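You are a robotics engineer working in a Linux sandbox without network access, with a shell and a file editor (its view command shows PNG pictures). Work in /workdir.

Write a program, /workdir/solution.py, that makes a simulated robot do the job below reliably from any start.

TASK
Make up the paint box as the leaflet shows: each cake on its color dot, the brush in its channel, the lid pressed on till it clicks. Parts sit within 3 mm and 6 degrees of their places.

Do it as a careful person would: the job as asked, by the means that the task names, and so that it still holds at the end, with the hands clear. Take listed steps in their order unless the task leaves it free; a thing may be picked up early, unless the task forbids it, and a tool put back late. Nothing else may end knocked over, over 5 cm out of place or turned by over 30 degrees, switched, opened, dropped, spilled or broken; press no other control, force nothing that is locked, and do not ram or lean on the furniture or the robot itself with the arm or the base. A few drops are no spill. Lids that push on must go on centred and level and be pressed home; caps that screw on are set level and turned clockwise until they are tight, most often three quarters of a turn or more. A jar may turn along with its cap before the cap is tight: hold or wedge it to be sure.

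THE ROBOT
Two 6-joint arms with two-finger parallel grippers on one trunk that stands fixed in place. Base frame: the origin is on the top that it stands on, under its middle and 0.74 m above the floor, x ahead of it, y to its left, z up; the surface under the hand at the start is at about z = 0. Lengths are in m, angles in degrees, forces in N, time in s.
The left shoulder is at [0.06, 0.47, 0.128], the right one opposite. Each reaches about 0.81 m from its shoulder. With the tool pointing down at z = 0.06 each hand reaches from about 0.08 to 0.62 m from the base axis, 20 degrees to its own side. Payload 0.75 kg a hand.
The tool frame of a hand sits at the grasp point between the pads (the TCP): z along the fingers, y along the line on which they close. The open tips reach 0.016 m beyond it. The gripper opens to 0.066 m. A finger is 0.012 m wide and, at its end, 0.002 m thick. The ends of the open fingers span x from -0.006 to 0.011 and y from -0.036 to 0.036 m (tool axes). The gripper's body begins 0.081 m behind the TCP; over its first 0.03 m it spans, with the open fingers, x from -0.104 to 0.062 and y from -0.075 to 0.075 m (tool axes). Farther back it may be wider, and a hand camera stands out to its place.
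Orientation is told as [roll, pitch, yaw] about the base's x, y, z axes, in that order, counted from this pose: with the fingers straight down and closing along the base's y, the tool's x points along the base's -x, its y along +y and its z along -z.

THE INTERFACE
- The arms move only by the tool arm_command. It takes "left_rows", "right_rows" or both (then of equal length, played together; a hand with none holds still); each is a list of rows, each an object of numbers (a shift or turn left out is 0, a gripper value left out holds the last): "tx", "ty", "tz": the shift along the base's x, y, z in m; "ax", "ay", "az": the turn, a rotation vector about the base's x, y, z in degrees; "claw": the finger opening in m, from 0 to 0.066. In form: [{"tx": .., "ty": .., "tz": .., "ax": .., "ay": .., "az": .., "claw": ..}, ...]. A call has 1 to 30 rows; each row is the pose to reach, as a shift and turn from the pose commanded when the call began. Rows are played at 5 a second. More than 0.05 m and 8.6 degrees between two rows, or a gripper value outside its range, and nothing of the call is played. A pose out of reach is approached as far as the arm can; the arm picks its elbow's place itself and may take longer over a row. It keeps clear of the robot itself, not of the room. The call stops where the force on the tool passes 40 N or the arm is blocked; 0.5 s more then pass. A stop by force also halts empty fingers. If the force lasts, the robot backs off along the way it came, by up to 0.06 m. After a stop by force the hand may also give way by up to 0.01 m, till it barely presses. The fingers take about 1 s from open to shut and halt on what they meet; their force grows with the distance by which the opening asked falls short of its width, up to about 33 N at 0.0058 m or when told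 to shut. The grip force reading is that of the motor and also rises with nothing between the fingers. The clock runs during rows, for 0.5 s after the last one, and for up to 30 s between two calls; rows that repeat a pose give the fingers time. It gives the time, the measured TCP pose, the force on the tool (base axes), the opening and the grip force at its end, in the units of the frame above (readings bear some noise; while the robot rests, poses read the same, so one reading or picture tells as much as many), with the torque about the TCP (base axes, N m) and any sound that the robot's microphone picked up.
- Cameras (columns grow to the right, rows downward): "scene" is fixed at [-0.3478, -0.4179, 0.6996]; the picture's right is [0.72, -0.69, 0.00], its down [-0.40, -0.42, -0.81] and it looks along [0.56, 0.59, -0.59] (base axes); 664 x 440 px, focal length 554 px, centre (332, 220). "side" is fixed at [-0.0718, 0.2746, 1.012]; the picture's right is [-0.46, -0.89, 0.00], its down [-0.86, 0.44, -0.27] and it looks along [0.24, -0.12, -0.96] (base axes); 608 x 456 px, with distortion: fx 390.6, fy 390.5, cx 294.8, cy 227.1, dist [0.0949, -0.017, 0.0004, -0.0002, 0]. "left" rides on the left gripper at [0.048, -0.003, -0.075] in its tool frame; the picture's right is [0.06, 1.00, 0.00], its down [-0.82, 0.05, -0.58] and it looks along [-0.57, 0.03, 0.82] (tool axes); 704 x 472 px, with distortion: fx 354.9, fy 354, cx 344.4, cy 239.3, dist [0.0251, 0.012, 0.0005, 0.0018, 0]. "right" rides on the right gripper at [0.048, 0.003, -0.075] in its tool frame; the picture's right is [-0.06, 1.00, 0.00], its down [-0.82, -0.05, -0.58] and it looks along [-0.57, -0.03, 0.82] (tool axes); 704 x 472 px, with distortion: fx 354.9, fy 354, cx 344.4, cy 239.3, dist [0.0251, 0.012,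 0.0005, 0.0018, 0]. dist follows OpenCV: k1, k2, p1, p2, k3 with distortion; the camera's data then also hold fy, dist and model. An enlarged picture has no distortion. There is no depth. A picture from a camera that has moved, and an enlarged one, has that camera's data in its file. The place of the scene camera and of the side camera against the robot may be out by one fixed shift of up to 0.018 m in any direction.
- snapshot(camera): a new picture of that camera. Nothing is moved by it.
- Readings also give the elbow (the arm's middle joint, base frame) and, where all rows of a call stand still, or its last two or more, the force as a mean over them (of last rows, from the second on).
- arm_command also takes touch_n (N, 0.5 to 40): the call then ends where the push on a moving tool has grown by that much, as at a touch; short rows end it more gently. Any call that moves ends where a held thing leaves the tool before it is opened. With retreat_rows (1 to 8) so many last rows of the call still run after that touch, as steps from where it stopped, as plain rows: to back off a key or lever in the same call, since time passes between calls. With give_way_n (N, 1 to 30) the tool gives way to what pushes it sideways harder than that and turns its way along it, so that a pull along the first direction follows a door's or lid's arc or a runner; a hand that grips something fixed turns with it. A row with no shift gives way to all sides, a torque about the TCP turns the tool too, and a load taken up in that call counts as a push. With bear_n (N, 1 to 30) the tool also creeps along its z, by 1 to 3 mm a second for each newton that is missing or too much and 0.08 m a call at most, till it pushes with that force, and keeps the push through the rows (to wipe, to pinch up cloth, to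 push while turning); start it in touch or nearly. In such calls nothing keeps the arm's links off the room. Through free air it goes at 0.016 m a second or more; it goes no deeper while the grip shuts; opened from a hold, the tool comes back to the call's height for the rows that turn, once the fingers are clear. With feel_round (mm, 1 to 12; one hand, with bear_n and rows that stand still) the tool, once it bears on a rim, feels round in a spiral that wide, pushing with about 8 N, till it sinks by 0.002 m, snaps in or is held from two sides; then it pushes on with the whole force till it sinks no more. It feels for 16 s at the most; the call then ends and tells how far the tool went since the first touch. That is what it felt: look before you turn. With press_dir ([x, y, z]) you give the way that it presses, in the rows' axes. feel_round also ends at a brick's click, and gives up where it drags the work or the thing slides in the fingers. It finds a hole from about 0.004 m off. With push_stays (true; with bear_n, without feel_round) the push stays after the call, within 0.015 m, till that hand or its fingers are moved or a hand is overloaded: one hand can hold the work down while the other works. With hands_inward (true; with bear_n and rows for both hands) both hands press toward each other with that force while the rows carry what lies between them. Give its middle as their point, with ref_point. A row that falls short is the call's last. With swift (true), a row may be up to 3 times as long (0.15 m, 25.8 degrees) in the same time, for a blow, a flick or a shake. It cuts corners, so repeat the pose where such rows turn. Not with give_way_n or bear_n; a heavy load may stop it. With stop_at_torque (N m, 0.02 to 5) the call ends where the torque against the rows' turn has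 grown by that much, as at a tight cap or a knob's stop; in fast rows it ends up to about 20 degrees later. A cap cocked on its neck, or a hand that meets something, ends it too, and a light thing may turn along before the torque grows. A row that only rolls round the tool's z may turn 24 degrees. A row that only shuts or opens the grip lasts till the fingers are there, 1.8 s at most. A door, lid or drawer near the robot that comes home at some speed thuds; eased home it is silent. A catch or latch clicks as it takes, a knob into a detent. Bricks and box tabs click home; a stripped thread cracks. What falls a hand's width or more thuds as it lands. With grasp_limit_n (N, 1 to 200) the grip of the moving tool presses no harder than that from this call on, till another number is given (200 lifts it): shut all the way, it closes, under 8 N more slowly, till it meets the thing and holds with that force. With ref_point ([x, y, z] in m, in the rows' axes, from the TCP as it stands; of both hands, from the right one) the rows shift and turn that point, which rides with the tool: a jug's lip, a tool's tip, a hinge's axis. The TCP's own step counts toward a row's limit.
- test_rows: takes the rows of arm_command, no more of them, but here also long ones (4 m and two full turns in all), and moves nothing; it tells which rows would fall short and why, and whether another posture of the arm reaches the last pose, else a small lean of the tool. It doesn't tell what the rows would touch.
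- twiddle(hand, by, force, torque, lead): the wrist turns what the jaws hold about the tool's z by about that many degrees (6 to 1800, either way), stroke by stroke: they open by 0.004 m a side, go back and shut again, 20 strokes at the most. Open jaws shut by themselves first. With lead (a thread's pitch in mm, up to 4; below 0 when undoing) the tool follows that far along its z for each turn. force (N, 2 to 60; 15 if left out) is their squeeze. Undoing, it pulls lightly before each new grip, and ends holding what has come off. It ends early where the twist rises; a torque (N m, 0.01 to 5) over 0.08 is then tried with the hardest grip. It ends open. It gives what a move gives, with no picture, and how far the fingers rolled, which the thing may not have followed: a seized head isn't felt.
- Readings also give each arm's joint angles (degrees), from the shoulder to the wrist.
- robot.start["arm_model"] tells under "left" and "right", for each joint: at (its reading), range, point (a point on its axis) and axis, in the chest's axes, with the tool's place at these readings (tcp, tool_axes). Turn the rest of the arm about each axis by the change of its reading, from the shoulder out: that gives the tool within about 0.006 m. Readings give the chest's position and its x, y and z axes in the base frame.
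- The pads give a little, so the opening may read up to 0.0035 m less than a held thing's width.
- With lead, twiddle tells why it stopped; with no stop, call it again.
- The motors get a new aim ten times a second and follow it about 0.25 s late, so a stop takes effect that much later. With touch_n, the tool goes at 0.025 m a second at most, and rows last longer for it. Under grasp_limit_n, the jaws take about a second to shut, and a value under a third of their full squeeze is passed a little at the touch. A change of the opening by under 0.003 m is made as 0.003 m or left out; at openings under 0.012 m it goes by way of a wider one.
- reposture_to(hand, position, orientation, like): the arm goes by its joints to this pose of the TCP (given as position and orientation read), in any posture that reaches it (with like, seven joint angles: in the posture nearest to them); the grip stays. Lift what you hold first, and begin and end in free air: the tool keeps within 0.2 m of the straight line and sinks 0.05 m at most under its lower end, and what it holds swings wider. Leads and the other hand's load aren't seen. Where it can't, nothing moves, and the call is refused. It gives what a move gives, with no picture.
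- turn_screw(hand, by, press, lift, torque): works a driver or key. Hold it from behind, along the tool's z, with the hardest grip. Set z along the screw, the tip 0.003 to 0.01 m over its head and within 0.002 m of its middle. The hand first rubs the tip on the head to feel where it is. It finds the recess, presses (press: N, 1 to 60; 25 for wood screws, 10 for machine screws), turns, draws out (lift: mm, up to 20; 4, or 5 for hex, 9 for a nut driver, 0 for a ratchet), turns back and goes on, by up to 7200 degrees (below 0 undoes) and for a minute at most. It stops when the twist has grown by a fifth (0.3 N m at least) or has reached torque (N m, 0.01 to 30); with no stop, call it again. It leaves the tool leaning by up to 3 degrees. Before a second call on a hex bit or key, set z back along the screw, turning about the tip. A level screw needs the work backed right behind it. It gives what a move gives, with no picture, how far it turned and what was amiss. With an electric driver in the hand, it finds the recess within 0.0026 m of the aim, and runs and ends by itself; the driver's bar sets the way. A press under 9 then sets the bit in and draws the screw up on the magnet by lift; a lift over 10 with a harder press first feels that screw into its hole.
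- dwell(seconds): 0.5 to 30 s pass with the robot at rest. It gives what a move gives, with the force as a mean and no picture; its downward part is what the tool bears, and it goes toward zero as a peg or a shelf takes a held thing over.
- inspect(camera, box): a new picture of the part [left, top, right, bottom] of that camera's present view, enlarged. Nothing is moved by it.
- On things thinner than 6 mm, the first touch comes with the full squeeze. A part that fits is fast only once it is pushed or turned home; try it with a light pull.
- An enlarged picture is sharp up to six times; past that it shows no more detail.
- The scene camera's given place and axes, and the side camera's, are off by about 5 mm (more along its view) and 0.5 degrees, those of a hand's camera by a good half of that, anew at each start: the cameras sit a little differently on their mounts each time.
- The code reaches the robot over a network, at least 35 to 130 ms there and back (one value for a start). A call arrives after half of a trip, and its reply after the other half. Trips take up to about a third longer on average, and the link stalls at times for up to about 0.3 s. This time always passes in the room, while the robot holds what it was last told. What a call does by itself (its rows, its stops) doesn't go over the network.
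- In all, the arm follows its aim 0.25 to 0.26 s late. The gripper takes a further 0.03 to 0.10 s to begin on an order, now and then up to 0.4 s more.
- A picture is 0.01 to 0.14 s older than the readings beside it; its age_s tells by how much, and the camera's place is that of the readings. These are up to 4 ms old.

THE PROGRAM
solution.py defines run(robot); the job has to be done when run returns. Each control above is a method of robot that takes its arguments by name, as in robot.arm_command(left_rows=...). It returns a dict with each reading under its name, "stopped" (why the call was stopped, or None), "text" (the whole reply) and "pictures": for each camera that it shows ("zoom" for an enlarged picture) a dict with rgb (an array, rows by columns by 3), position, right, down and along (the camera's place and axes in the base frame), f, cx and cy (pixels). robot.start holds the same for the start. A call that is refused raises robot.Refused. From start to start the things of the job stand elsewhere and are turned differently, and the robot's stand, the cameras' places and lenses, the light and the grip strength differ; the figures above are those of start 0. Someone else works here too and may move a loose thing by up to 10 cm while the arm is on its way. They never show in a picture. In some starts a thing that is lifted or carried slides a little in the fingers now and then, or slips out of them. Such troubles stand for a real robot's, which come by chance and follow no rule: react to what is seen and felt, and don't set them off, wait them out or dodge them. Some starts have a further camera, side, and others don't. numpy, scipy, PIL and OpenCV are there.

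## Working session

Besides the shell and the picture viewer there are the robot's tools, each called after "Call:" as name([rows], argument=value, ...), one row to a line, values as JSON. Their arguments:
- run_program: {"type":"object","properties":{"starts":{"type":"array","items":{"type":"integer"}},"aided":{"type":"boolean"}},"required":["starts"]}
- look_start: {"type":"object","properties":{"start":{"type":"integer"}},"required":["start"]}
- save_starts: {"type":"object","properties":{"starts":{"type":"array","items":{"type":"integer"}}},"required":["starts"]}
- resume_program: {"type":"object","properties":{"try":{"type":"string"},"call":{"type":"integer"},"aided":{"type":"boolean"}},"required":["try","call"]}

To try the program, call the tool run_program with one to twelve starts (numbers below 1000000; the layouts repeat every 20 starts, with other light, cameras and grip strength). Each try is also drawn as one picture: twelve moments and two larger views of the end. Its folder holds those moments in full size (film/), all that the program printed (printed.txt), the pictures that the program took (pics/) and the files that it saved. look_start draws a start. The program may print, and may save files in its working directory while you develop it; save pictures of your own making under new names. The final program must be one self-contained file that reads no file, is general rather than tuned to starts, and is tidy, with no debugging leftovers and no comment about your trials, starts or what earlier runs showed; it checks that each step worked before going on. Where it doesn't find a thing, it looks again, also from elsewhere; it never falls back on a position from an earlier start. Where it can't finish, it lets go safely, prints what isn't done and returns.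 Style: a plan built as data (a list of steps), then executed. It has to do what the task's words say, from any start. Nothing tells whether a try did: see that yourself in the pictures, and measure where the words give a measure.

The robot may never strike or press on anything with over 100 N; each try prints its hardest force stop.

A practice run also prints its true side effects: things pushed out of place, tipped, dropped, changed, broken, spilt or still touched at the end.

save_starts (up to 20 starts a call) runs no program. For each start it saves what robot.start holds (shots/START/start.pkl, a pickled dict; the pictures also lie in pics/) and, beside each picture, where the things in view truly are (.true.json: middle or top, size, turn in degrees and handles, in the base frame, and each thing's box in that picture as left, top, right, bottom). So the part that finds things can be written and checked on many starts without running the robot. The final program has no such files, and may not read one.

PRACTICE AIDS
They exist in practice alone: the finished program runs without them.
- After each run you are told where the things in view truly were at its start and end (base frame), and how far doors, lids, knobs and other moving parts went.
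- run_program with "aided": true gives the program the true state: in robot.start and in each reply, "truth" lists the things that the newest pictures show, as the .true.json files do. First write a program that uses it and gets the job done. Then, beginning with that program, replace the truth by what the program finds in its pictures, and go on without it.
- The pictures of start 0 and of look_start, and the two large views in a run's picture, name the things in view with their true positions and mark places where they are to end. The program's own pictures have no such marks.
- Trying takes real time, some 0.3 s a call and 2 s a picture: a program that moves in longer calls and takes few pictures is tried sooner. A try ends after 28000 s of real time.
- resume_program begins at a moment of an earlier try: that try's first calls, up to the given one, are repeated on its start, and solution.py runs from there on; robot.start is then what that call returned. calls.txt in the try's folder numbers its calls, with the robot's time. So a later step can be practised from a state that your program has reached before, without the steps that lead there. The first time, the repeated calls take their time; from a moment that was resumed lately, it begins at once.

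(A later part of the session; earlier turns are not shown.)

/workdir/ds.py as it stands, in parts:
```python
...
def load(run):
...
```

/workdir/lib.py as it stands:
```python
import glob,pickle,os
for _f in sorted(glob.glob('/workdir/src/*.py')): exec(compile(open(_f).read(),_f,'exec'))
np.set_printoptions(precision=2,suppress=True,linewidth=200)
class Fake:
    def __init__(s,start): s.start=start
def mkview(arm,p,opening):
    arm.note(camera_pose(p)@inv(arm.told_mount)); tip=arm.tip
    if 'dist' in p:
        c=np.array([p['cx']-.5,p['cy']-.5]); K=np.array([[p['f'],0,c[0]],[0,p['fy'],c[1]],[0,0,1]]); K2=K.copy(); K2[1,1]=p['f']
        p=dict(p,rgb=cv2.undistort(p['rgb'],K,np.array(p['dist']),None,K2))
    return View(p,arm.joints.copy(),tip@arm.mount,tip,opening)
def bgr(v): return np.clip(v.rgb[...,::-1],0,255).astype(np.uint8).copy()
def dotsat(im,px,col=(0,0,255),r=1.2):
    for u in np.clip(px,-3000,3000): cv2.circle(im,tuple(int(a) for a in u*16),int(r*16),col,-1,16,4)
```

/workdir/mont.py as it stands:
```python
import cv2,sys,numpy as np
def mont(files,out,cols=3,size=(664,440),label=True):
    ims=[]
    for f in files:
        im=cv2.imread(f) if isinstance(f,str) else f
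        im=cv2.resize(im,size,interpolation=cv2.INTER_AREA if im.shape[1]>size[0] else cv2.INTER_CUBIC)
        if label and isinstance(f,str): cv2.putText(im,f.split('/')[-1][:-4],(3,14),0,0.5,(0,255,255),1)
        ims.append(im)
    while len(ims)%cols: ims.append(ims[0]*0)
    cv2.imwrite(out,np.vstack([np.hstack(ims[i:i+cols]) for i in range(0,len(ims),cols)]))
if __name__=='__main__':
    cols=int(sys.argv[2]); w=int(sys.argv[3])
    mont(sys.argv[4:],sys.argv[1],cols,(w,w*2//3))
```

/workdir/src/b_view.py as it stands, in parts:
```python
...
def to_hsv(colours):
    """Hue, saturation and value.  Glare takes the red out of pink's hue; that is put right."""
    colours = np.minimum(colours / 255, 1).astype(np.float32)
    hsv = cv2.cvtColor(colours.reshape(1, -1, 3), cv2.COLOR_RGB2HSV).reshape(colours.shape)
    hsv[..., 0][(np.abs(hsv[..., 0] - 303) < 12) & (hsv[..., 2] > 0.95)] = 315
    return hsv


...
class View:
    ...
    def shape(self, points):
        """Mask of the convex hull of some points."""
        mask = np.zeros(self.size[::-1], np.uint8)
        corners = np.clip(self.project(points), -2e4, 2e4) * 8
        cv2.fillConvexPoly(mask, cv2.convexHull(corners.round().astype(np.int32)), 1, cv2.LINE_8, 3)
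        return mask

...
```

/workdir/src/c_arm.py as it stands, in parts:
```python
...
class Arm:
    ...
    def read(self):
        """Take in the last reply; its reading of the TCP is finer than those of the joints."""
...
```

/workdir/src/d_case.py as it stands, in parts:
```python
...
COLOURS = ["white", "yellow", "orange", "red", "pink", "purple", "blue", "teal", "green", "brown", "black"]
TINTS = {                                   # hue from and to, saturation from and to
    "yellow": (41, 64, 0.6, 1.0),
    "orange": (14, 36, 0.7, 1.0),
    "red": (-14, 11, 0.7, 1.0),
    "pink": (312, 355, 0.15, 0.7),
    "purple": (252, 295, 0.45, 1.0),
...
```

Call:
run_program(starts=[101,102,103,104,105,106,107,109,110,111,112,113])

```text
start 101: the program ran to its end; ended at 1578 s after 1301 calls; force stops 0; side effects: none; picture: runs/031_start101/film.png
truly, at the start (base frame, m): paint cake middle [0.197, 0.262, 0.016], turned -52.0 degrees; paint cake middle [0.335, -0.226, 0.016], turned 145.0 degrees; paint cake middle [0.273, 0.189, 0.016], turned 162.0 degrees; paint cake middle [0.361, -0.345, 0.011], turned 148.0 degrees; paint cake middle [0.256, -0.239, 0.016], turned -27.0 degrees; paint cake middle [0.215, 0.153, 0.016], turned 132.0 degrees; paint cake middle [0.17, -0.18, 0.007], turned 143.0 degrees; paint cake middle [0.353, 0.15, 0.016], turned -44.0 degrees; paint cake middle [0.288, -0.297, 0.016], turned 177.0 degrees; paint cake middle [0.308, 0.267, 0.016], turned 107.0 degrees; paint cake middle [0.406, 0.218, 0.016], turned -132.0 degrees; paint brush middle [0.202, -0.03, 0.022], turned -90.0 degrees; paint case lid middle [0.363, -0.03, 0.018], turned -90.0 degrees; paint case middle [0.272, -0.03, 0.013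], turned -90.0 degrees; paint kit board middle [0.297, -0.03, 0.011], turned -90.0 degrees; paint box leaflet middle [0.571, -0.103, 0.133], turned -101.0 degrees
truly, at the end (base frame, m): paint cake middle [0.275, 0.083, 0.019], turned -90.0 degrees; paint cake middle [0.335, -0.226, 0.016], turned 145.0 degrees; paint cake middle [0.275, 0.035, 0.019], turned 90.0 degrees; paint cake middle [0.275, 0.011, 0.019], turned 90.0 degrees; paint cake middle [0.276, -0.013, 0.019], turned 90.0 degrees; paint cake middle [0.276, -0.037, 0.019], turned -90.0 degrees; paint cake middle [0.275, -0.062, 0.019], turned -90.0 degrees; paint cake middle [0.276, -0.085, 0.019], turned 91.0 degrees; paint cake middle [0.276, -0.109, 0.019], turned -89.0 degrees; paint cake middle [0.276, -0.134, 0.019], turned -90.0 degrees; paint cake middle [0.276, -0.157, 0.019], turned 90.0 degrees; paint brush middle [0.202, -0.03, 0.022], turned -90.0 degrees; paint case lid middle [0.339, -0.048, 0.018], turned -91.0 degrees; day cup middle [0.21, -0.424, 0.015], turned -90.0 degrees; day cup middle [0.28, -0.403, 0.015], turned -90.0 degrees; timer battery middle [0.36, -0.417, 0.029], turned -90.0 degrees
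Trying to put the yellow cake on its dot: the yellow cake wasn't found
Trying to put the yellow cake on its dot: the yellow cake wasn't found
Trying to put the yellow cake on its dot: the yellow cake wasn't found
Trying to put the yellow cake on its dot: the yellow cake wasn't found
Trying to have every cake on its dot: the yellow cake wasn't found
Trying to have every cake on its dot: the yellow cake wasn't found
Trying to have every cake on its dot: the yellow cake wasn't found
Trying to have every cake on its dot: the yellow cake wasn't found
Trying to have every cake on its dot: the yellow cake wasn't found
Not done: have every cake on its dot; lay the brush in its channel; have every cake on its dot; lay the brush in its channel; have every cake on its dot; press the lid on till it clicks

start 102: the program ran to its end; ended at 959 s after 829 calls; force stops 0; side effects: none; picture: runs/031_start102/film.png
truly, at the start (base frame, m): paint cake middle [0.268, 0.348, 0.007], turned 148.0 degrees; paint cake middle [0.216, -0.242, 0.016], turned 11.0 degrees; paint cake middle [0.316, 0.187, 0.016], turned -174.0 degrees; paint cake middle [0.274, -0.31, 0.016], turned -149.0 degrees; paint cake middle [0.388, -0.3, 0.016], turned 145.0 degrees; paint cake middle [0.201, 0.178, 0.016], turned -48.0 degrees; paint cake middle [0.172, -0.295, 0.01], turned 21.0 degrees; paint cake middle [0.417, 0.258, 0.012], turned -92.0 degrees; paint cake middle [0.343, -0.282, 0.016], turned 155.0 degrees; paint cake middle [0.355, 0.155, 0.016], turned 175.0 degrees; paint cake middle [0.347, 0.287, 0.007], turned 120.0 degrees; paint brush middle [0.202, -0.03, 0.022], turned -90.0 degrees; paint case lid middle [0.363, -0.03, 0.018], turned -90.0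 degrees; paint kit board middle [0.297, -0.03, 0.011], turned -90.0 degrees; paint case middle [0.272, -0.03, 0.013], turned -90.0 degrees; paint box leaflet middle [0.567, -0.111, 0.133], turned -103.0 degrees
truly, at the end (base frame, m): paint cake middle [0.275, 0.084, 0.019], turned 90.0 degrees; paint cake middle [0.276, 0.06, 0.019], turned -90.0 degrees; paint cake middle [0.276, 0.036, 0.019], turned 91.0 degrees; paint cake middle [0.276, 0.012, 0.019], turned -90.0 degrees; paint cake middle [0.276, -0.012, 0.019], turned 91.0 degrees; paint cake middle [0.276, -0.037, 0.019], turned 90.0 degrees; paint cake middle [0.277, -0.061, 0.019], turned 91.0 degrees; paint cake middle [0.277, -0.084, 0.019], turned -89.0 degrees; paint cake middle [0.277, -0.109, 0.019], turned -89.0 degrees; paint cake middle [0.277, -0.133, 0.019], turned -89.0 degrees; paint cake middle [0.277, -0.157, 0.019], turned -90.0 degrees; paint brush middle [0.252, -0.038, 0.017], turned -89.0 degrees; paint case lid middle [0.27, -0.037, 0.021], turned -90.0 degrees; day cup middle [0.28, -0.403, 0.015], turned -90.0 degrees; day cup middle [0.21, -0.424, 0.015], turned -90.0 degrees; timer battery middle [0.36, -0.417, 0.029], turned -90.0 degrees
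Done: the cakes and the brush are in, and the lid has clicked shut.

start 103: the program ran to its end; ended at 999 s after 847 calls; force stops 0; side effects: none; picture: runs/031_start103/film.png
truly, at the start (base frame, m): paint cake middle [0.194, 0.274, 0.014], turned -177.0 degrees; paint cake middle [0.227, -0.233, 0.016], turned 126.0 degrees; paint cake middle [0.299, 0.22, 0.016], turned -177.0 degrees; paint cake middle [0.425, -0.265, 0.007], turned -12.0 degrees; paint cake middle [0.328, -0.269, 0.016], turned 43.0 degrees; paint cake middle [0.191, 0.18, 0.016], turned -114.0 degrees; paint cake middle [0.281, -0.316, 0.016], turned 103.0 degrees; paint cake middle [0.42, 0.222, 0.007], turned -3.0 degrees; paint cake middle [0.353, -0.224, 0.016], turned 74.0 degrees; paint cake middle [0.199, 0.122, 0.016], turned -159.0 degrees; paint cake middle [0.244, 0.152, 0.016], turned 102.0 degrees; paint brush middle [0.202, -0.03, 0.022], turned -90.0 degrees; paint case lid middle [0.363, -0.03, 0.018], turned -90.0 degrees; paint kit board middle [0.297, -0.03, 0.011], turned -90.0 degrees; paint case middle [0.272, -0.03, 0.013], turned -90.0 degrees; paint box leaflet middle [0.558, 0.01, 0.133], turned -94.0 degrees
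truly, at the end (base frame, m): paint cake middle [0.275, 0.089, 0.019], turned 91.0 degrees; paint cake middle [0.276, 0.065, 0.019], turned 91.0 degrees; paint cake middle [0.276, 0.041, 0.019], turned 91.0 degrees; paint cake middle [0.276, 0.017, 0.019], turned 91.0 degrees; paint cake middle [0.277, -0.007, 0.019], turned 92.0 degrees; paint cake middle [0.277, -0.031, 0.019], turned -89.0 degrees; paint cake middle [0.277, -0.055, 0.019], turned -89.0 degrees; paint cake middle [0.277, -0.079, 0.019], turned -89.0 degrees; paint cake middle [0.278, -0.103, 0.019], turned 91.0 degrees; paint cake middle [0.278, -0.127, 0.019], turned -89.0 degrees; paint cake middle [0.278, -0.151, 0.019], turned -89.0 degrees; paint brush middle [0.254, -0.032, 0.017], turned -89.0 degrees; paint case lid middle [0.27, -0.031, 0.021], turned -89.0 degrees; day cup middle [0.21, -0.424, 0.015], turned -90.0 degrees; day cup middle [0.28, -0.403, 0.015], turned -90.0 degrees; timer battery middle [0.36, -0.417, 0.029], turned -90.0 degrees
Done: the cakes and the brush are in, and the lid has clicked shut.

start 104: the program ran to its end; ended at 1029 s after 861 calls; force stops 0; side effects: none; picture: runs/031_start104/film.png
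truly, at the start (base frame, m): paint cake middle [0.247, 0.368, 0.016], turned -146.0 degrees; paint cake middle [0.392, -0.173, 0.016], turned 1.0 degrees; paint cake middle [0.306, 0.387, 0.007], turned 67.0 degrees; paint cake middle [0.239, -0.245, 0.007], turned 84.0 degrees; paint cake middle [0.182, -0.081, 0.013], turned 90.0 degrees; paint cake middle [0.298, 0.237, 0.016], turned 180.0 degrees; paint cake middle [0.176, -0.209, 0.012], turned -149.0 degrees; paint cake middle [0.353, 0.269, 0.016], turned -120.0 degrees; paint cake middle [0.294, -0.162, 0.016], turned -44.0 degrees; paint cake middle [0.193, 0.217, 0.016], turned 46.0 degrees; paint cake middle [0.288, 0.283, 0.016], turned -71.0 degrees; paint brush middle [0.202, 0.07, 0.022], turned -90.0 degrees; paint case lid middle [0.363, 0.07, 0.018], turned -90.0 degrees; paint kit board middle [0.297, 0.07, 0.011], turned -90.0 degrees; paint case middle [0.272, 0.07, 0.013], turned -90.0 degrees; paint box leaflet middle [0.524, 0.136, 0.133], turned -90.0 degrees
truly, at the end (base frame, m): paint cake middle [0.277, 0.201, 0.019], turned 90.0 degrees; paint cake middle [0.277, 0.177, 0.019], turned 90.0 degrees; paint cake middle [0.277, 0.153, 0.019], turned -90.0 degrees; paint cake middle [0.277, 0.129, 0.019], turned -90.0 degrees; paint cake middle [0.277, 0.104, 0.019], turned 90.0 degrees; paint cake middle [0.277, 0.08, 0.019], turned 90.0 degrees; paint cake middle [0.277, 0.057, 0.019], turned 90.0 degrees; paint cake middle [0.277, 0.033, 0.019], turned 90.0 degrees; paint cake middle [0.277, 0.009, 0.019], turned 90.0 degrees; paint cake middle [0.277, -0.015, 0.019], turned -90.0 degrees; paint cake middle [0.277, -0.04, 0.019], turned -90.0 degrees; paint brush middle [0.254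, 0.081, 0.017], turned -90.0 degrees; paint case lid middle [0.271, 0.081, 0.021], turned -90.0 degrees; day cup middle [0.21, -0.397, 0.015], turned -90.0 degrees; day cup middle [0.28, -0.375, 0.015], turned -90.0 degrees; day cup middle [0.21, -0.324, 0.015], turned -90.0 degrees
Trying to put the black cake on its dot: the left hand was stopped: stopped in row 6 (left hand): the held thing left the tool; the commanded pose is now the measured one
Trying to put the black cake on its dot: the black cake wasn't at its place any more
Trying to put the blue cake on its dot: the blue cake wasn't at its place any more
Done: the cakes and the brush are in, and the lid has clicked shut.

start 105: the program ran to its end; ended at 1128 s after 960 calls; force stops 0; side effects: none; picture: runs/031_start105/film.png
truly, at the start (base frame, m): paint cake middle [0.25, 0.247, 0.016], turned -138.0 degrees; paint cake middle [0.194, -0.158, 0.016], turned -122.0 degrees; paint cake middle [0.416, 0.27, 0.012], turned -46.0 degrees; paint cake middle [0.33, -0.22, 0.016], turned -150.0 degrees; paint cake middle [0.295, -0.274, 0.016], turned 24.0 degrees; paint cake middle [0.363, 0.189, 0.016], turned 97.0 degrees; paint cake middle [0.23, -0.335, 0.014], turned 19.0 degrees; paint cake middle [0.346, 0.285, 0.01], turned -110.0 degrees; paint cake middle [0.397, -0.336, 0.013], turned -27.0 degrees; paint cake middle [0.244, 0.173, 0.016], turned 163.0 degrees; paint cake middle [0.173, 0.187, 0.011], turned 98.0 degrees; paint brush middle [0.202, -0.03, 0.022], turned -90.0 degrees; paint case lid middle [0.363, -0.03, 0.018], turned -90.0 degrees; paint case middle [0.272, -0.03, 0.013], turned -90.0 degrees; paint kit board middle [0.297, -0.03, 0.011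], turned -90.0 degrees; paint box leaflet middle [0.575, -0.023, 0.133], turned -95.0 degrees
truly, at the end (base frame, m): paint cake middle [0.279, 0.086, 0.019], turned 90.0 degrees; paint cake middle [0.28, 0.062, 0.019], turned 90.0 degrees; paint cake middle [0.28, 0.039, 0.019], turned 90.0 degrees; paint cake middle [0.28, 0.015, 0.019], turned -89.0 degrees; paint cake middle [0.281, -0.01, 0.019], turned 90.0 degrees; paint cake middle [0.28, -0.034, 0.019], turned -90.0 degrees; paint cake middle [0.281, -0.058, 0.019], turned 90.0 degrees; paint cake middle [0.281, -0.081, 0.019], turned 90.0 degrees; paint cake middle [0.281, -0.106, 0.019], turned -90.0 degrees; paint cake middle [0.281, -0.13, 0.019], turned -90.0 degrees; paint cake middle [0.281, -0.154, 0.019], turned -89.0 degrees; paint brush middle [0.255, -0.034, 0.017], turned -90.0 degrees; paint case lid middle [0.274, -0.034, 0.021], turned -90.0 degrees; day cup middle [0.21, -0.424, 0.015], turned -90.0 degrees; day cup middle [0.28, -0.403, 0.015], turned -90.0 degrees; day cup middle [0.28, -0.475, 0.015], turned -90.0 degrees
Trying to put the white cake on its dot: the white cake wasn't at its place any more
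Done: the cakes and the brush are in, and the lid has clicked shut.

start 106: the program ran to its end; ended at 950 s after 828 calls; force stops 0; side effects: none; picture: runs/031_start106/film.png
truly, at the start (base frame, m): paint cake middle [0.188, 0.23, 0.016], turned 169.0 degrees; paint cake middle [0.418, -0.282, 0.012], turned 124.0 degrees; paint cake middle [0.359, 0.183, 0.016], turned -100.0 degrees; paint cake middle [0.353, -0.346, 0.011], turned 127.0 degrees; paint cake middle [0.257, -0.257, 0.016], turned 7.0 degrees; paint cake middle [0.191, 0.16, 0.016], turned 92.0 degrees; paint cake middle [0.265, -0.338, 0.012], turned 126.0 degrees; paint cake middle [0.406, 0.211, 0.016], turned -176.0 degrees; paint cake middle [0.182, -0.301, 0.014], turned 31.0 degrees; paint cake middle [0.294, 0.263, 0.016], turned -151.0 degrees; paint cake middle [0.373, 0.274, 0.014], turned 140.0 degrees; paint brush middle [0.202, -0.03, 0.022], turned -90.0 degrees; paint case lid middle [0.364, -0.011, 0.018], turned -96.0 degrees; paint box leaflet middle [0.565, 0.085, 0.133], turned -84.0 degrees; timer battery middle [0.36, -0.417, 0.029], turned -90.0 degrees; day cup middle [0.28, -0.403, 0.015], turned -90.0 degrees
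truly, at the end (base frame, m): paint cake middle [0.277, 0.082, 0.019], turned 90.0 degrees; paint cake middle [0.277, 0.058, 0.019], turned -90.0 degrees; paint cake middle [0.277, 0.034, 0.019], turned 90.0 degrees; paint cake middle [0.277, 0.009, 0.019], turned -90.0 degrees; paint cake middle [0.277, -0.015, 0.019], turned 90.0 degrees; paint cake middle [0.277, -0.039, 0.019], turned -90.0 degrees; paint cake middle [0.278, -0.063, 0.019], turned 90.0 degrees; paint cake middle [0.277, -0.086, 0.019], turned 90.0 degrees; paint cake middle [0.278, -0.11, 0.019], turned 90.0 degrees; paint cake middle [0.278, -0.134, 0.019], turned -90.0 degrees; paint cake middle [0.278, -0.158, 0.019], turned 90.0 degrees; paint brush middle [0.254, -0.04, 0.017], turned -90.0 degrees; paint case lid middle [0.271, -0.039, 0.021], turned -90.0 degrees; day cup middle [0.28, -0.403, 0.015], turned -90.0 degrees; day cup middle [0.21, -0.424, 0.015], turned -90.0 degrees; timer battery middle [0.36, -0.417, 0.029], turned -90.0 degrees
Done: the cakes and the brush are in, and the lid has clicked shut.

start 107: the program ran to its end; ended at 914 s after 788 calls; force stops 0; side effects: none; picture: runs/031_start107/film.png
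truly, at the start (base frame, m): paint cake middle [0.198, 0.314, 0.016], turned 153.0 degrees; paint cake middle [0.362, -0.17, 0.016], turned -89.0 degrees; paint cake middle [0.381, 0.252, 0.016], turned 59.0 degrees; paint cake middle [0.214, -0.138, 0.016], turned 16.0 degrees; paint cake middle [0.246, -0.236, 0.016], turned -119.0 degrees; paint cake middle [0.292, 0.27, 0.016], turned -87.0 degrees; paint cake middle [0.276, -0.289, 0.012], turned -18.0 degrees; paint cake middle [0.286, 0.337, 0.01], turned 179.0 degrees; paint cake middle [0.188, -0.294, 0.011], turned 118.0 degrees; paint cake middle [0.3, 0.208, 0.016], turned 121.0 degrees; paint cake middle [0.211, 0.172, 0.016], turned 74.0 degrees; paint brush middle [0.202, 0.02, 0.022], turned -90.0 degrees; paint case lid middle [0.363, 0.02, 0.018], turned -90.0 degrees; paint case middle [0.272, 0.02, 0.013], turned -90.0 degrees; paint kit board middle [0.297, 0.02, 0.011], turned -90.0 degrees; paint box leaflet middle [0.547, 0.022, 0.133], turned -96.0 degrees
truly, at the end (base frame, m): paint cake middle [0.278, 0.145, 0.019], turned 90.0 degrees; paint cake middle [0.278, 0.12, 0.019], turned -90.0 degrees; paint cake middle [0.278, 0.097, 0.019], turned 90.0 degrees; paint cake middle [0.278, 0.073, 0.019], turned -90.0 degrees; paint cake middle [0.278, 0.049, 0.019], turned 90.0 degrees; paint cake middle [0.278, 0.024, 0.019], turned -89.0 degrees; paint cake middle [0.278, 0.0, 0.019], turned 90.0 degrees; paint cake middle [0.278, -0.024, 0.019], turned -90.0 degrees; paint cake middle [0.278, -0.048, 0.019], turned 90.0 degrees; paint cake middle [0.278, -0.072, 0.019], turned -90.0 degrees; paint cake middle [0.278, -0.096, 0.019], turned 90.0 degrees; paint brush middle [0.255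, 0.025, 0.017], turned -90.0 degrees; paint case lid middle [0.271, 0.025, 0.021], turned -90.0 degrees; day cup middle [0.21, -0.374, 0.015], turned -90.0 degrees; day cup middle [0.28, -0.353, 0.015], turned -90.0 degrees; day cup middle [0.28, -0.425, 0.015], turned -90.0 degrees
Trying to put the yellow cake on its dot: the yellow cake wasn't at its place any more
Done: the cakes and the brush are in, and the lid has clicked shut.

start 109: the program ran to its end; ended at 1015 s after 855 calls; force stops 0; side effects: none; picture: runs/031_start109/film.png
truly, at the start (base frame, m): paint cake middle [0.193, 0.344, 0.007], turned -141.0 degrees; paint cake middle [0.176, -0.332, 0.01], turned -170.0 degrees; paint cake middle [0.272, 0.187, 0.016], turned -89.0 degrees; paint cake middle [0.227, -0.276, 0.016], turned -147.0 degrees; paint cake middle [0.219, -0.182, 0.016], turned -180.0 degrees; paint cake middle [0.309, 0.229, 0.016], turned -60.0 degrees; paint cake middle [0.173, -0.048, 0.007], turned -179.0 degrees; paint cake middle [0.356, 0.174, 0.016], turned -96.0 degrees; paint cake middle [0.305, -0.296, 0.016], turned 162.0 degrees; paint cake middle [0.195, 0.106, 0.016], turned 22.0 degrees; paint cake middle [0.414, 0.207, 0.013], turned 146.0 degrees; paint brush middle [0.202, -0.03, 0.022], turned -90.0 degrees; paint case lid middle [0.363, -0.03, 0.018], turned -90.0 degrees; paint case middle [0.272, -0.03, 0.013], turned -90.0 degrees; paint kit board middle [0.297, -0.03, 0.011], turned -90.0 degrees; paint box leaflet middle [0.553, -0.119, 0.133], turned -98.0 degrees
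truly, at the end (base frame, m): paint cake middle [0.275, 0.086, 0.019], turned 90.0 degrees; paint cake middle [0.275, 0.062, 0.019], turned -90.0 degrees; paint cake middle [0.275, 0.038, 0.019], turned -90.0 degrees; paint cake middle [0.275, 0.014, 0.019], turned 90.0 degrees; paint cake middle [0.275, -0.01, 0.019], turned -91.0 degrees; paint cake middle [0.275, -0.035, 0.019], turned 90.0 degrees; paint cake middle [0.275, -0.059, 0.019], turned -90.0 degrees; paint cake middle [0.275, -0.082, 0.019], turned -90.0 degrees; paint cake middle [0.274, -0.106, 0.019], turned -90.0 degrees; paint cake middle [0.274, -0.13, 0.019], turned 90.0 degrees; paint cake middle [0.274, -0.154, 0.019], turned 90.0 degrees; paint brush middle [0.252, -0.036, 0.017], turned -90.0 degrees; paint case lid middle [0.268, -0.034, 0.021], turned -90.0 degrees; day cup middle [0.21, -0.424, 0.015], turned -90.0 degrees; day cup middle [0.28, -0.403, 0.015], turned -90.0 degrees; timer battery middle [0.36, -0.417, 0.029], turned -90.0 degrees
Done: the cakes and the brush are in, and the lid has clicked shut.

start 110: the program ran to its end; ended at 976 s after 859 calls; force stops 0; side effects: none; picture: runs/031_start110/film.png
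truly, at the start (base frame, m): paint cake middle [0.222, 0.279, 0.012], turned -8.0 degrees; paint cake middle [0.329, -0.32, 0.016], turned -107.0 degrees; paint cake middle [0.415, 0.213, 0.012], turned 38.0 degrees; paint cake middle [0.196, -0.168, 0.016], turned 111.0 degrees; paint cake middle [0.397, -0.335, 0.014], turned -22.0 degrees; paint cake middle [0.329, 0.153, 0.016], turned 15.0 degrees; paint cake middle [0.331, -0.273, 0.016], turned 83.0 degrees; paint cake middle [0.195, 0.127, 0.016], turned -95.0 degrees; paint cake middle [0.337, -0.205, 0.016], turned 49.0 degrees; paint cake middle [0.172, 0.182, 0.007], turned 168.0 degrees; paint cake middle [0.294, 0.291, 0.007], turned -25.0 degrees; paint brush middle [0.202, -0.03, 0.022], turned -90.0 degrees; paint case lid middle [0.363, -0.03, 0.018], turned -90.0 degrees; paint case middle [0.272, -0.03, 0.013], turned -90.0 degrees; paint kit board middle [0.297, -0.03, 0.011], turned -90.0 degrees; paint box leaflet middle [0.569, -0.111, 0.133], turned -97.0 degrees
truly, at the end (base frame, m): paint cake middle [0.273, 0.086, 0.019], turned -89.0 degrees; paint cake middle [0.273, 0.062, 0.019], turned 91.0 degrees; paint cake middle [0.274, 0.038, 0.019], turned 91.0 degrees; paint cake middle [0.275, 0.014, 0.019], turned -88.0 degrees; paint cake middle [0.275, -0.01, 0.019], turned -89.0 degrees; paint cake middle [0.276, -0.034, 0.019], turned 92.0 degrees; paint cake middle [0.277, -0.058, 0.019], turned 91.0 degrees; paint cake middle [0.276, -0.082, 0.019], turned -89.0 degrees; paint cake middle [0.277, -0.106, 0.019], turned 91.0 degrees; paint cake middle [0.278, -0.13, 0.019], turned -88.0 degrees; paint cake middle [0.278, -0.154, 0.019], turned 92.0 degrees; paint brush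 middle [0.251, -0.036, 0.017], turned -89.0 degrees; paint case lid middle [0.269, -0.034, 0.021], turned -89.0 degrees; day cup middle [0.28, -0.403, 0.015], turned -90.0 degrees; day cup middle [0.21, -0.424, 0.015], turned -90.0 degrees; timer battery middle [0.36, -0.417, 0.029], turned -90.0 degrees
Done: the cakes and the brush are in, and the lid has clicked shut.

start 111: the program ran to its end; ended at 1006 s after 892 calls; force stops 0; side effects: none; picture: runs/031_start111/film.png
truly, at the start (base frame, m): paint cake middle [0.139, 0.238, 0.007], turned 148.0 degrees; paint cake middle [0.293, -0.317, 0.016], turned -172.0 degrees; paint cake middle [0.17, 0.159, 0.011], turned 79.0 degrees; paint cake middle [0.188, -0.265, 0.016], turned 132.0 degrees; paint cake middle [0.176, -0.339, 0.007], turned 3.0 degrees; paint cake middle [0.415, 0.201, 0.013], turned -107.0 degrees; paint cake middle [0.244, -0.272, 0.016], turned -81.0 degrees; paint cake middle [0.397, 0.278, 0.012], turned 130.0 degrees; paint cake middle [0.337, -0.342, 0.012], turned 35.0 degrees; paint cake middle [0.334, 0.16, 0.016], turned 150.0 degrees; paint cake middle [0.173, 0.111, 0.011], turned 98.0 degrees; paint brush middle [0.202, -0.03, 0.022], turned -90.0 degrees; paint case lid middle [0.363, -0.03, 0.018], turned -90.0 degrees; paint case middle [0.272, -0.03, 0.013], turned -90.0 degrees; paint kit board middle [0.297, -0.03, 0.011], turned -90.0 degrees; paint box leaflet middle [0.589, 0.003, 0.133], turned -89.0 degrees
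truly, at the end (base frame, m): paint cake middle [0.277, 0.087, 0.019], turned 91.0 degrees; paint cake middle [0.277, 0.063, 0.019], turned 91.0 degrees; paint cake middle [0.277, 0.039, 0.019], turned -89.0 degrees; paint cake middle [0.278, 0.015, 0.019], turned -89.0 degrees; paint cake middle [0.278, -0.01, 0.019], turned 91.0 degrees; paint cake middle [0.278, -0.034, 0.019], turned 91.0 degrees; paint cake middle [0.279, -0.057, 0.019], turned 91.0 degrees; paint cake middle [0.279, -0.082, 0.019], turned 91.0 degrees; paint cake middle [0.279, -0.106, 0.019], turned 91.0 degrees; paint cake middle [0.279, -0.129, 0.019], turned -89.0 degrees; paint cake middle [0.28, -0.154, 0.019], turned -89.0 degrees; paint brush middle [0.255, -0.034, 0.017], turned -89.0 degrees; paint case lid middle [0.271, -0.034, 0.021], turned -89.0 degrees; day cup middle [0.28, -0.403, 0.015], turned -90.0 degrees; day cup middle [0.21, -0.424, 0.015], turned -90.0 degrees; timer battery middle [0.36, -0.417, 0.029], turned -90.0 degrees
Trying to put the white cake on its dot: the white cake isn't seen between the fingers
Trying to put the brown cake on its dot: the brown cake wasn't at its place any more
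Trying to put the teal cake on its dot: the left hand was stopped: stopped in row 5 (left hand): the held thing left the tool; the commanded pose is now the measured one
Done: the cakes and the brush are in, and the lid has clicked shut.

start 112: the program ran to its end; ended at 917 s after 771 calls; force stops 0; side effects: none; picture: runs/031_start112/film.png
truly, at the start (base frame, m): paint cake middle [0.275, 0.342, 0.007], turned -2.0 degrees; paint cake middle [0.358, -0.317, 0.016], turned -86.0 degrees; paint cake middle [0.175, 0.2, 0.007], turned -176.0 degrees; paint cake middle [0.238, -0.254, 0.016], turned 27.0 degrees; paint cake middle [0.165, -0.201, 0.01], turned 95.0 degrees; paint cake middle [0.398, 0.283, 0.011], turned -68.0 degrees; paint cake middle [0.218, -0.321, 0.016], turned 95.0 degrees; paint cake middle [0.312, 0.247, 0.016], turned -83.0 degrees; paint cake middle [0.376, -0.271, 0.016], turned 10.0 degrees; paint cake middle [0.24, 0.178, 0.016], turned -174.0 degrees; paint cake middle [0.36, 0.198, 0.016], turned -112.0 degrees; paint brush middle [0.202, -0.03, 0.022], turned -90.0 degrees; paint case lid middle [0.363, -0.03, 0.018], turned -90.0 degrees; paint case middle [0.272, -0.03, 0.013], turned -90.0 degrees; paint kit board middle [0.297, -0.03, 0.011], turned -90.0 degrees; paint box leaflet middle [0.582, -0.052, 0.133], turned -88.0 degrees
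truly, at the end (base frame, m): paint cake middle [0.277, 0.092, 0.019], turned -90.0 degrees; paint cake middle [0.277, 0.068, 0.019], turned -90.0 degrees; paint cake middle [0.277, 0.044, 0.019], turned 91.0 degrees; paint cake middle [0.277, 0.02, 0.019], turned -89.0 degrees; paint cake middle [0.278, -0.004, 0.019], turned 91.0 degrees; paint cake middle [0.278, -0.028, 0.019], turned 91.0 degrees; paint cake middle [0.278, -0.052, 0.019], turned -89.0 degrees; paint cake middle [0.278, -0.077, 0.019], turned 91.0 degrees; paint cake middle [0.278, -0.101, 0.019], turned -89.0 degrees; paint cake middle [0.279, -0.124, 0.019], turned -89.0 degrees; paint cake middle [0.279, -0.149, 0.019], turned -90.0 degrees; paint brush middle [0.255, -0.029, 0.017], turned -89.0 degrees; paint case lid middle [0.271, -0.028, 0.021], turned -90.0 degrees; day cup middle [0.21, -0.424, 0.015], turned -90.0 degrees; day cup middle [0.28, -0.403, 0.015], turned -90.0 degrees; timer battery middle [0.36, -0.417, 0.029], turned -90.0 degrees
Done: the cakes and the brush are in, and the lid has clicked shut.

start 113: the program ran to its end; ended at 1053 s after 884 calls; force stops 0; side effects: none; picture: runs/031_start113/film.png
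truly, at the start (base frame, m): paint cake middle [0.229, 0.245, 0.016], turned 5.0 degrees; paint cake middle [0.383, -0.335, 0.014], turned 169.0 degrees; paint cake middle [0.381, 0.281, 0.012], turned 122.0 degrees; paint cake middle [0.166, -0.182, 0.01], turned 73.0 degrees; paint cake middle [0.321, -0.344, 0.01], turned -71.0 degrees; paint cake middle [0.327, 0.284, 0.007], turned 96.0 degrees; paint cake middle [0.242, -0.343, 0.012], turned 155.0 degrees; paint cake middle [0.295, 0.185, 0.016], turned 54.0 degrees; paint cake middle [0.318, -0.252, 0.016], turned 86.0 degrees; paint cake middle [0.388, 0.231, 0.016], turned -73.0 degrees; paint cake middle [0.315, 0.132, 0.016], turned 103.0 degrees; paint brush middle [0.202, -0.03, 0.022], turned -90.0 degrees; paint case lid middle [0.363, -0.03, 0.018], turned -90.0 degrees; paint case middle [0.272, -0.03, 0.013], turned -90.0 degrees; paint kit board middle [0.297, -0.03, 0.011], turned -90.0 degrees; paint box leaflet middle [0.569, -0.106, 0.133], turned -85.0 degrees
truly, at the end (base frame, m): paint cake middle [0.275, 0.089, 0.019], turned -90.0 degrees; paint cake middle [0.275, 0.065, 0.019], turned -89.0 degrees; paint cake middle [0.275, 0.041, 0.019], turned -90.0 degrees; paint cake middle [0.276, 0.017, 0.019], turned -90.0 degrees; paint cake middle [0.275, -0.007, 0.019], turned 90.0 degrees; paint cake middle [0.276, -0.031, 0.019], turned -89.0 degrees; paint cake middle [0.276, -0.055, 0.019], turned -90.0 degrees; paint cake middle [0.276, -0.079, 0.019], turned 91.0 degrees; paint cake middle [0.276, -0.103, 0.019], turned 90.0 degrees; paint cake middle [0.276, -0.127, 0.019], turned -89.0 degrees; paint cake middle [0.276, -0.151, 0.019], turned -90.0 degrees; paint brush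 middle [0.252, -0.031, 0.017], turned -89.0 degrees; paint case lid middle [0.268, -0.031, 0.021], turned -89.0 degrees; day cup middle [0.21, -0.424, 0.015], turned -90.0 degrees; day cup middle [0.28, -0.403, 0.015], turned -90.0 degrees; timer battery middle [0.36, -0.417, 0.029], turned -90.0 degrees
Done: the cakes and the brush are in, and the lid has clicked shut.
```

```bash
cd /workdir && cp solution.py old/final_031.py; ls runs/031_start101/pics | grep zoom.png | wc -l; python3 - <<'E'
import glob,sys
sys.path.insert(0,'/workdir')
from mont import mont
fs=sorted(glob.glob('/workdir/runs/031_start101/pics/*_zoom.png'),key=lambda f:int(f.split('/')[-1].split('_')[0]))
mont(fs[8:12]+fs[20:24],'/tmp/a.png',4,(440,295))
print(fs[20:24])
E
```

```text
255
['/workdir/runs/031_start101/pics/066_zoom.png', '/workdir/runs/031_start101/pics/071_zoom.png', '/workdir/runs/031_start101/pics/076_zoom.png', '/workdir/runs/031_start101/pics/080_zoom.png']
```

View /tmp/a.png

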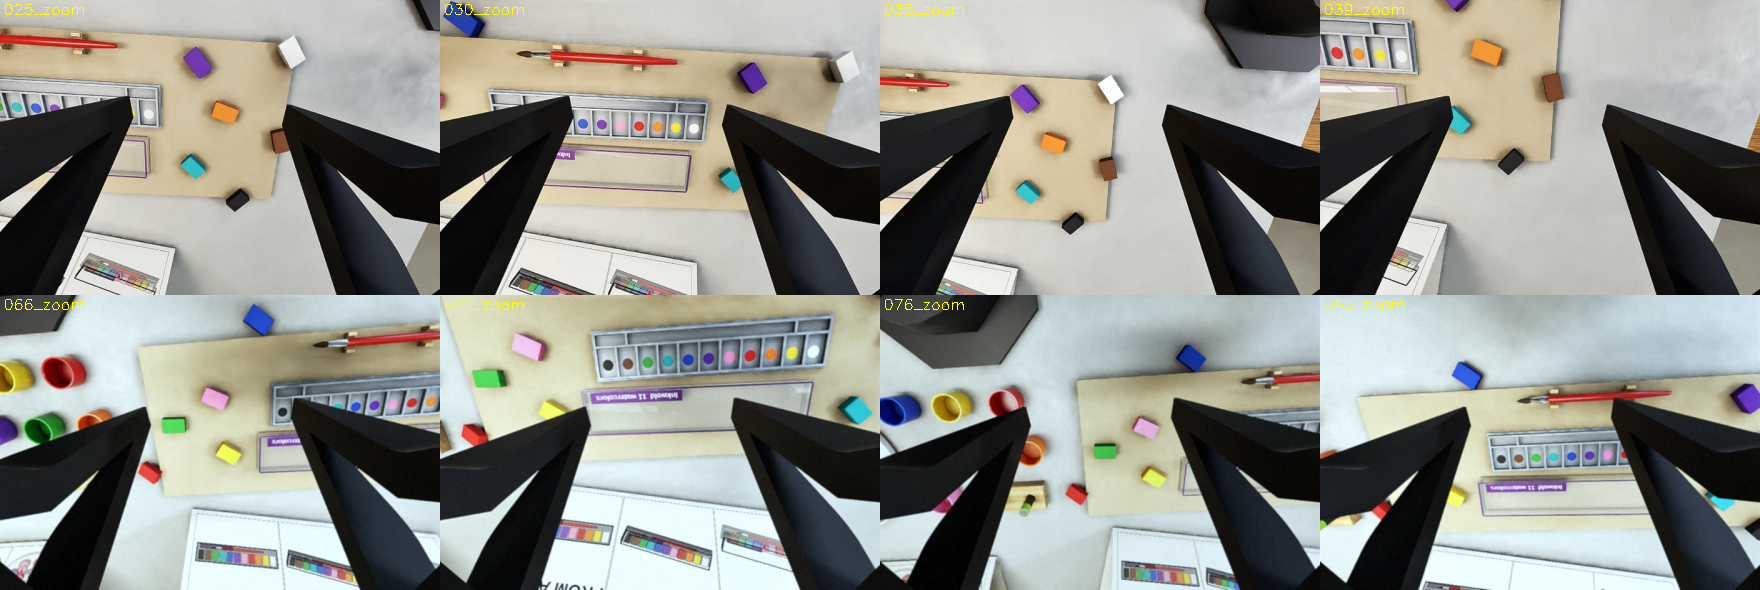

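```bash
cd /workdir && python3 - <<'E'
exec(open('/workdir/lib.py').read())
for f,u in (('066',(228,158)),('076',(1153-880,182))):
    im=cv2.imread('runs/031_start101/pics/%s_zoom.png'%f)[...,::-1].astype(np.float32); k=im.shape[1]/440
    x,y=int(u[0]*k),int(u[1]*k)
    for dx in (0,-5,5,40):
        c=np.median(im[y-2:y+3,x+dx-2:x+dx+3].reshape(-1,3),0); print(f,c,to_hsv(c))
    print('case', np.median(im[int(110*k):int(114*k),int(290*k):int(400*k)].reshape(-1,3),0))
R=pickle.load(open('tints.pkl','rb'))
for c in COLOURS:
    A=np.array([r[3] for r in R if r[0]==c],np.float32); h=to_hsv(A)
    a,b=TINTS[c][:2]; ok=((h[:,0]-a+8)%360<b-a+16)&(h[:,1]>0.1)
    h=h[ok]; H=(h[:,0]-a+8)%360+a-8
    print(c.ljust(7),TINTS[c],len(h),'H',np.percentile(H,(1,5,50,95,99)).round(),'S',np.percentile(h[:,1],(1,5,15,50,95,99)))
E
```

```text
066 [240. 255.  90.] [65.45  0.65  1.  ]
066 [239. 253.  91.] [65.19  0.64  0.99]
066 [239. 254.  87.] [65.39  0.66  1.  ]
066 [204. 202. 167.] [56.76  0.18  0.8 ]
case [ 64.   82.  151.5]
076 [224. 244.  97.] [68.16  0.6   0.96]
076 [225. 245.  96.] [68.05  0.61  0.96]
076 [224. 244.  96.] [68.11  0.61  0.96]
076 [202. 204. 174.] [64.    0.15  0.8 ]
case [178. 174. 140.]
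white   (0, 360, 0.0, 0.15) 34 H [28. 28. 32. 40. 44.] S [0.1  0.1  0.13 0.17 0.4  0.51]
yellow  (41, 64, 0.6, 1.0) 197 H [35. 38. 51. 60. 60.] S [0.15 0.37 0.56 0.76 0.89 0.92]
orange  (14, 36, 0.7, 1.0) 144 H [16. 19. 25. 36. 40.] S [0.17 0.29 0.54 0.83 0.92 0.94]
red     (-14, 11, 0.7, 1.0) 148 H [ 1.  1.  3.  9. 12.] S [0.55 0.71 0.78 0.83 0.92 0.94]
pink    (312, 355, 0.15, 0.7) 113 H [317. 328. 339. 351. 358.] S [0.14 0.17 0.22 0.29 0.47 0.59]
purple  (252, 295, 0.45, 1.0) 185 H [262. 265. 273. 281. 296.] S [0.47 0.63 0.66 0.68 0.74 0.79]
blue    (212, 248, 0.5, 1.0) 107 H [220. 224. 227. 228. 238.] S [0.18 0.62 0.7  0.77 0.86 0.91]
teal    (158, 195, 0.45, 1.0) 165 H [162. 172. 179. 183. 184.] S [0.37 0.62 0.71 0.74 0.82 0.87]
green   (92, 145, 0.45, 1.0) 155 H [100. 107. 116. 121. 123.] S [0.55 0.62 0.65 0.69 0.77 0.81]
brown   (10, 27, 0.5, 0.9) 228 H [13. 18. 20. 29. 33.] S [0.18 0.48 0.65 0.7  0.78 0.91]
black   (0, 360, 0.0, 0.5) 131 H [11. 18. 29. 41. 55.] S [0.1  0.11 0.14 0.23 0.42 0.76]
```

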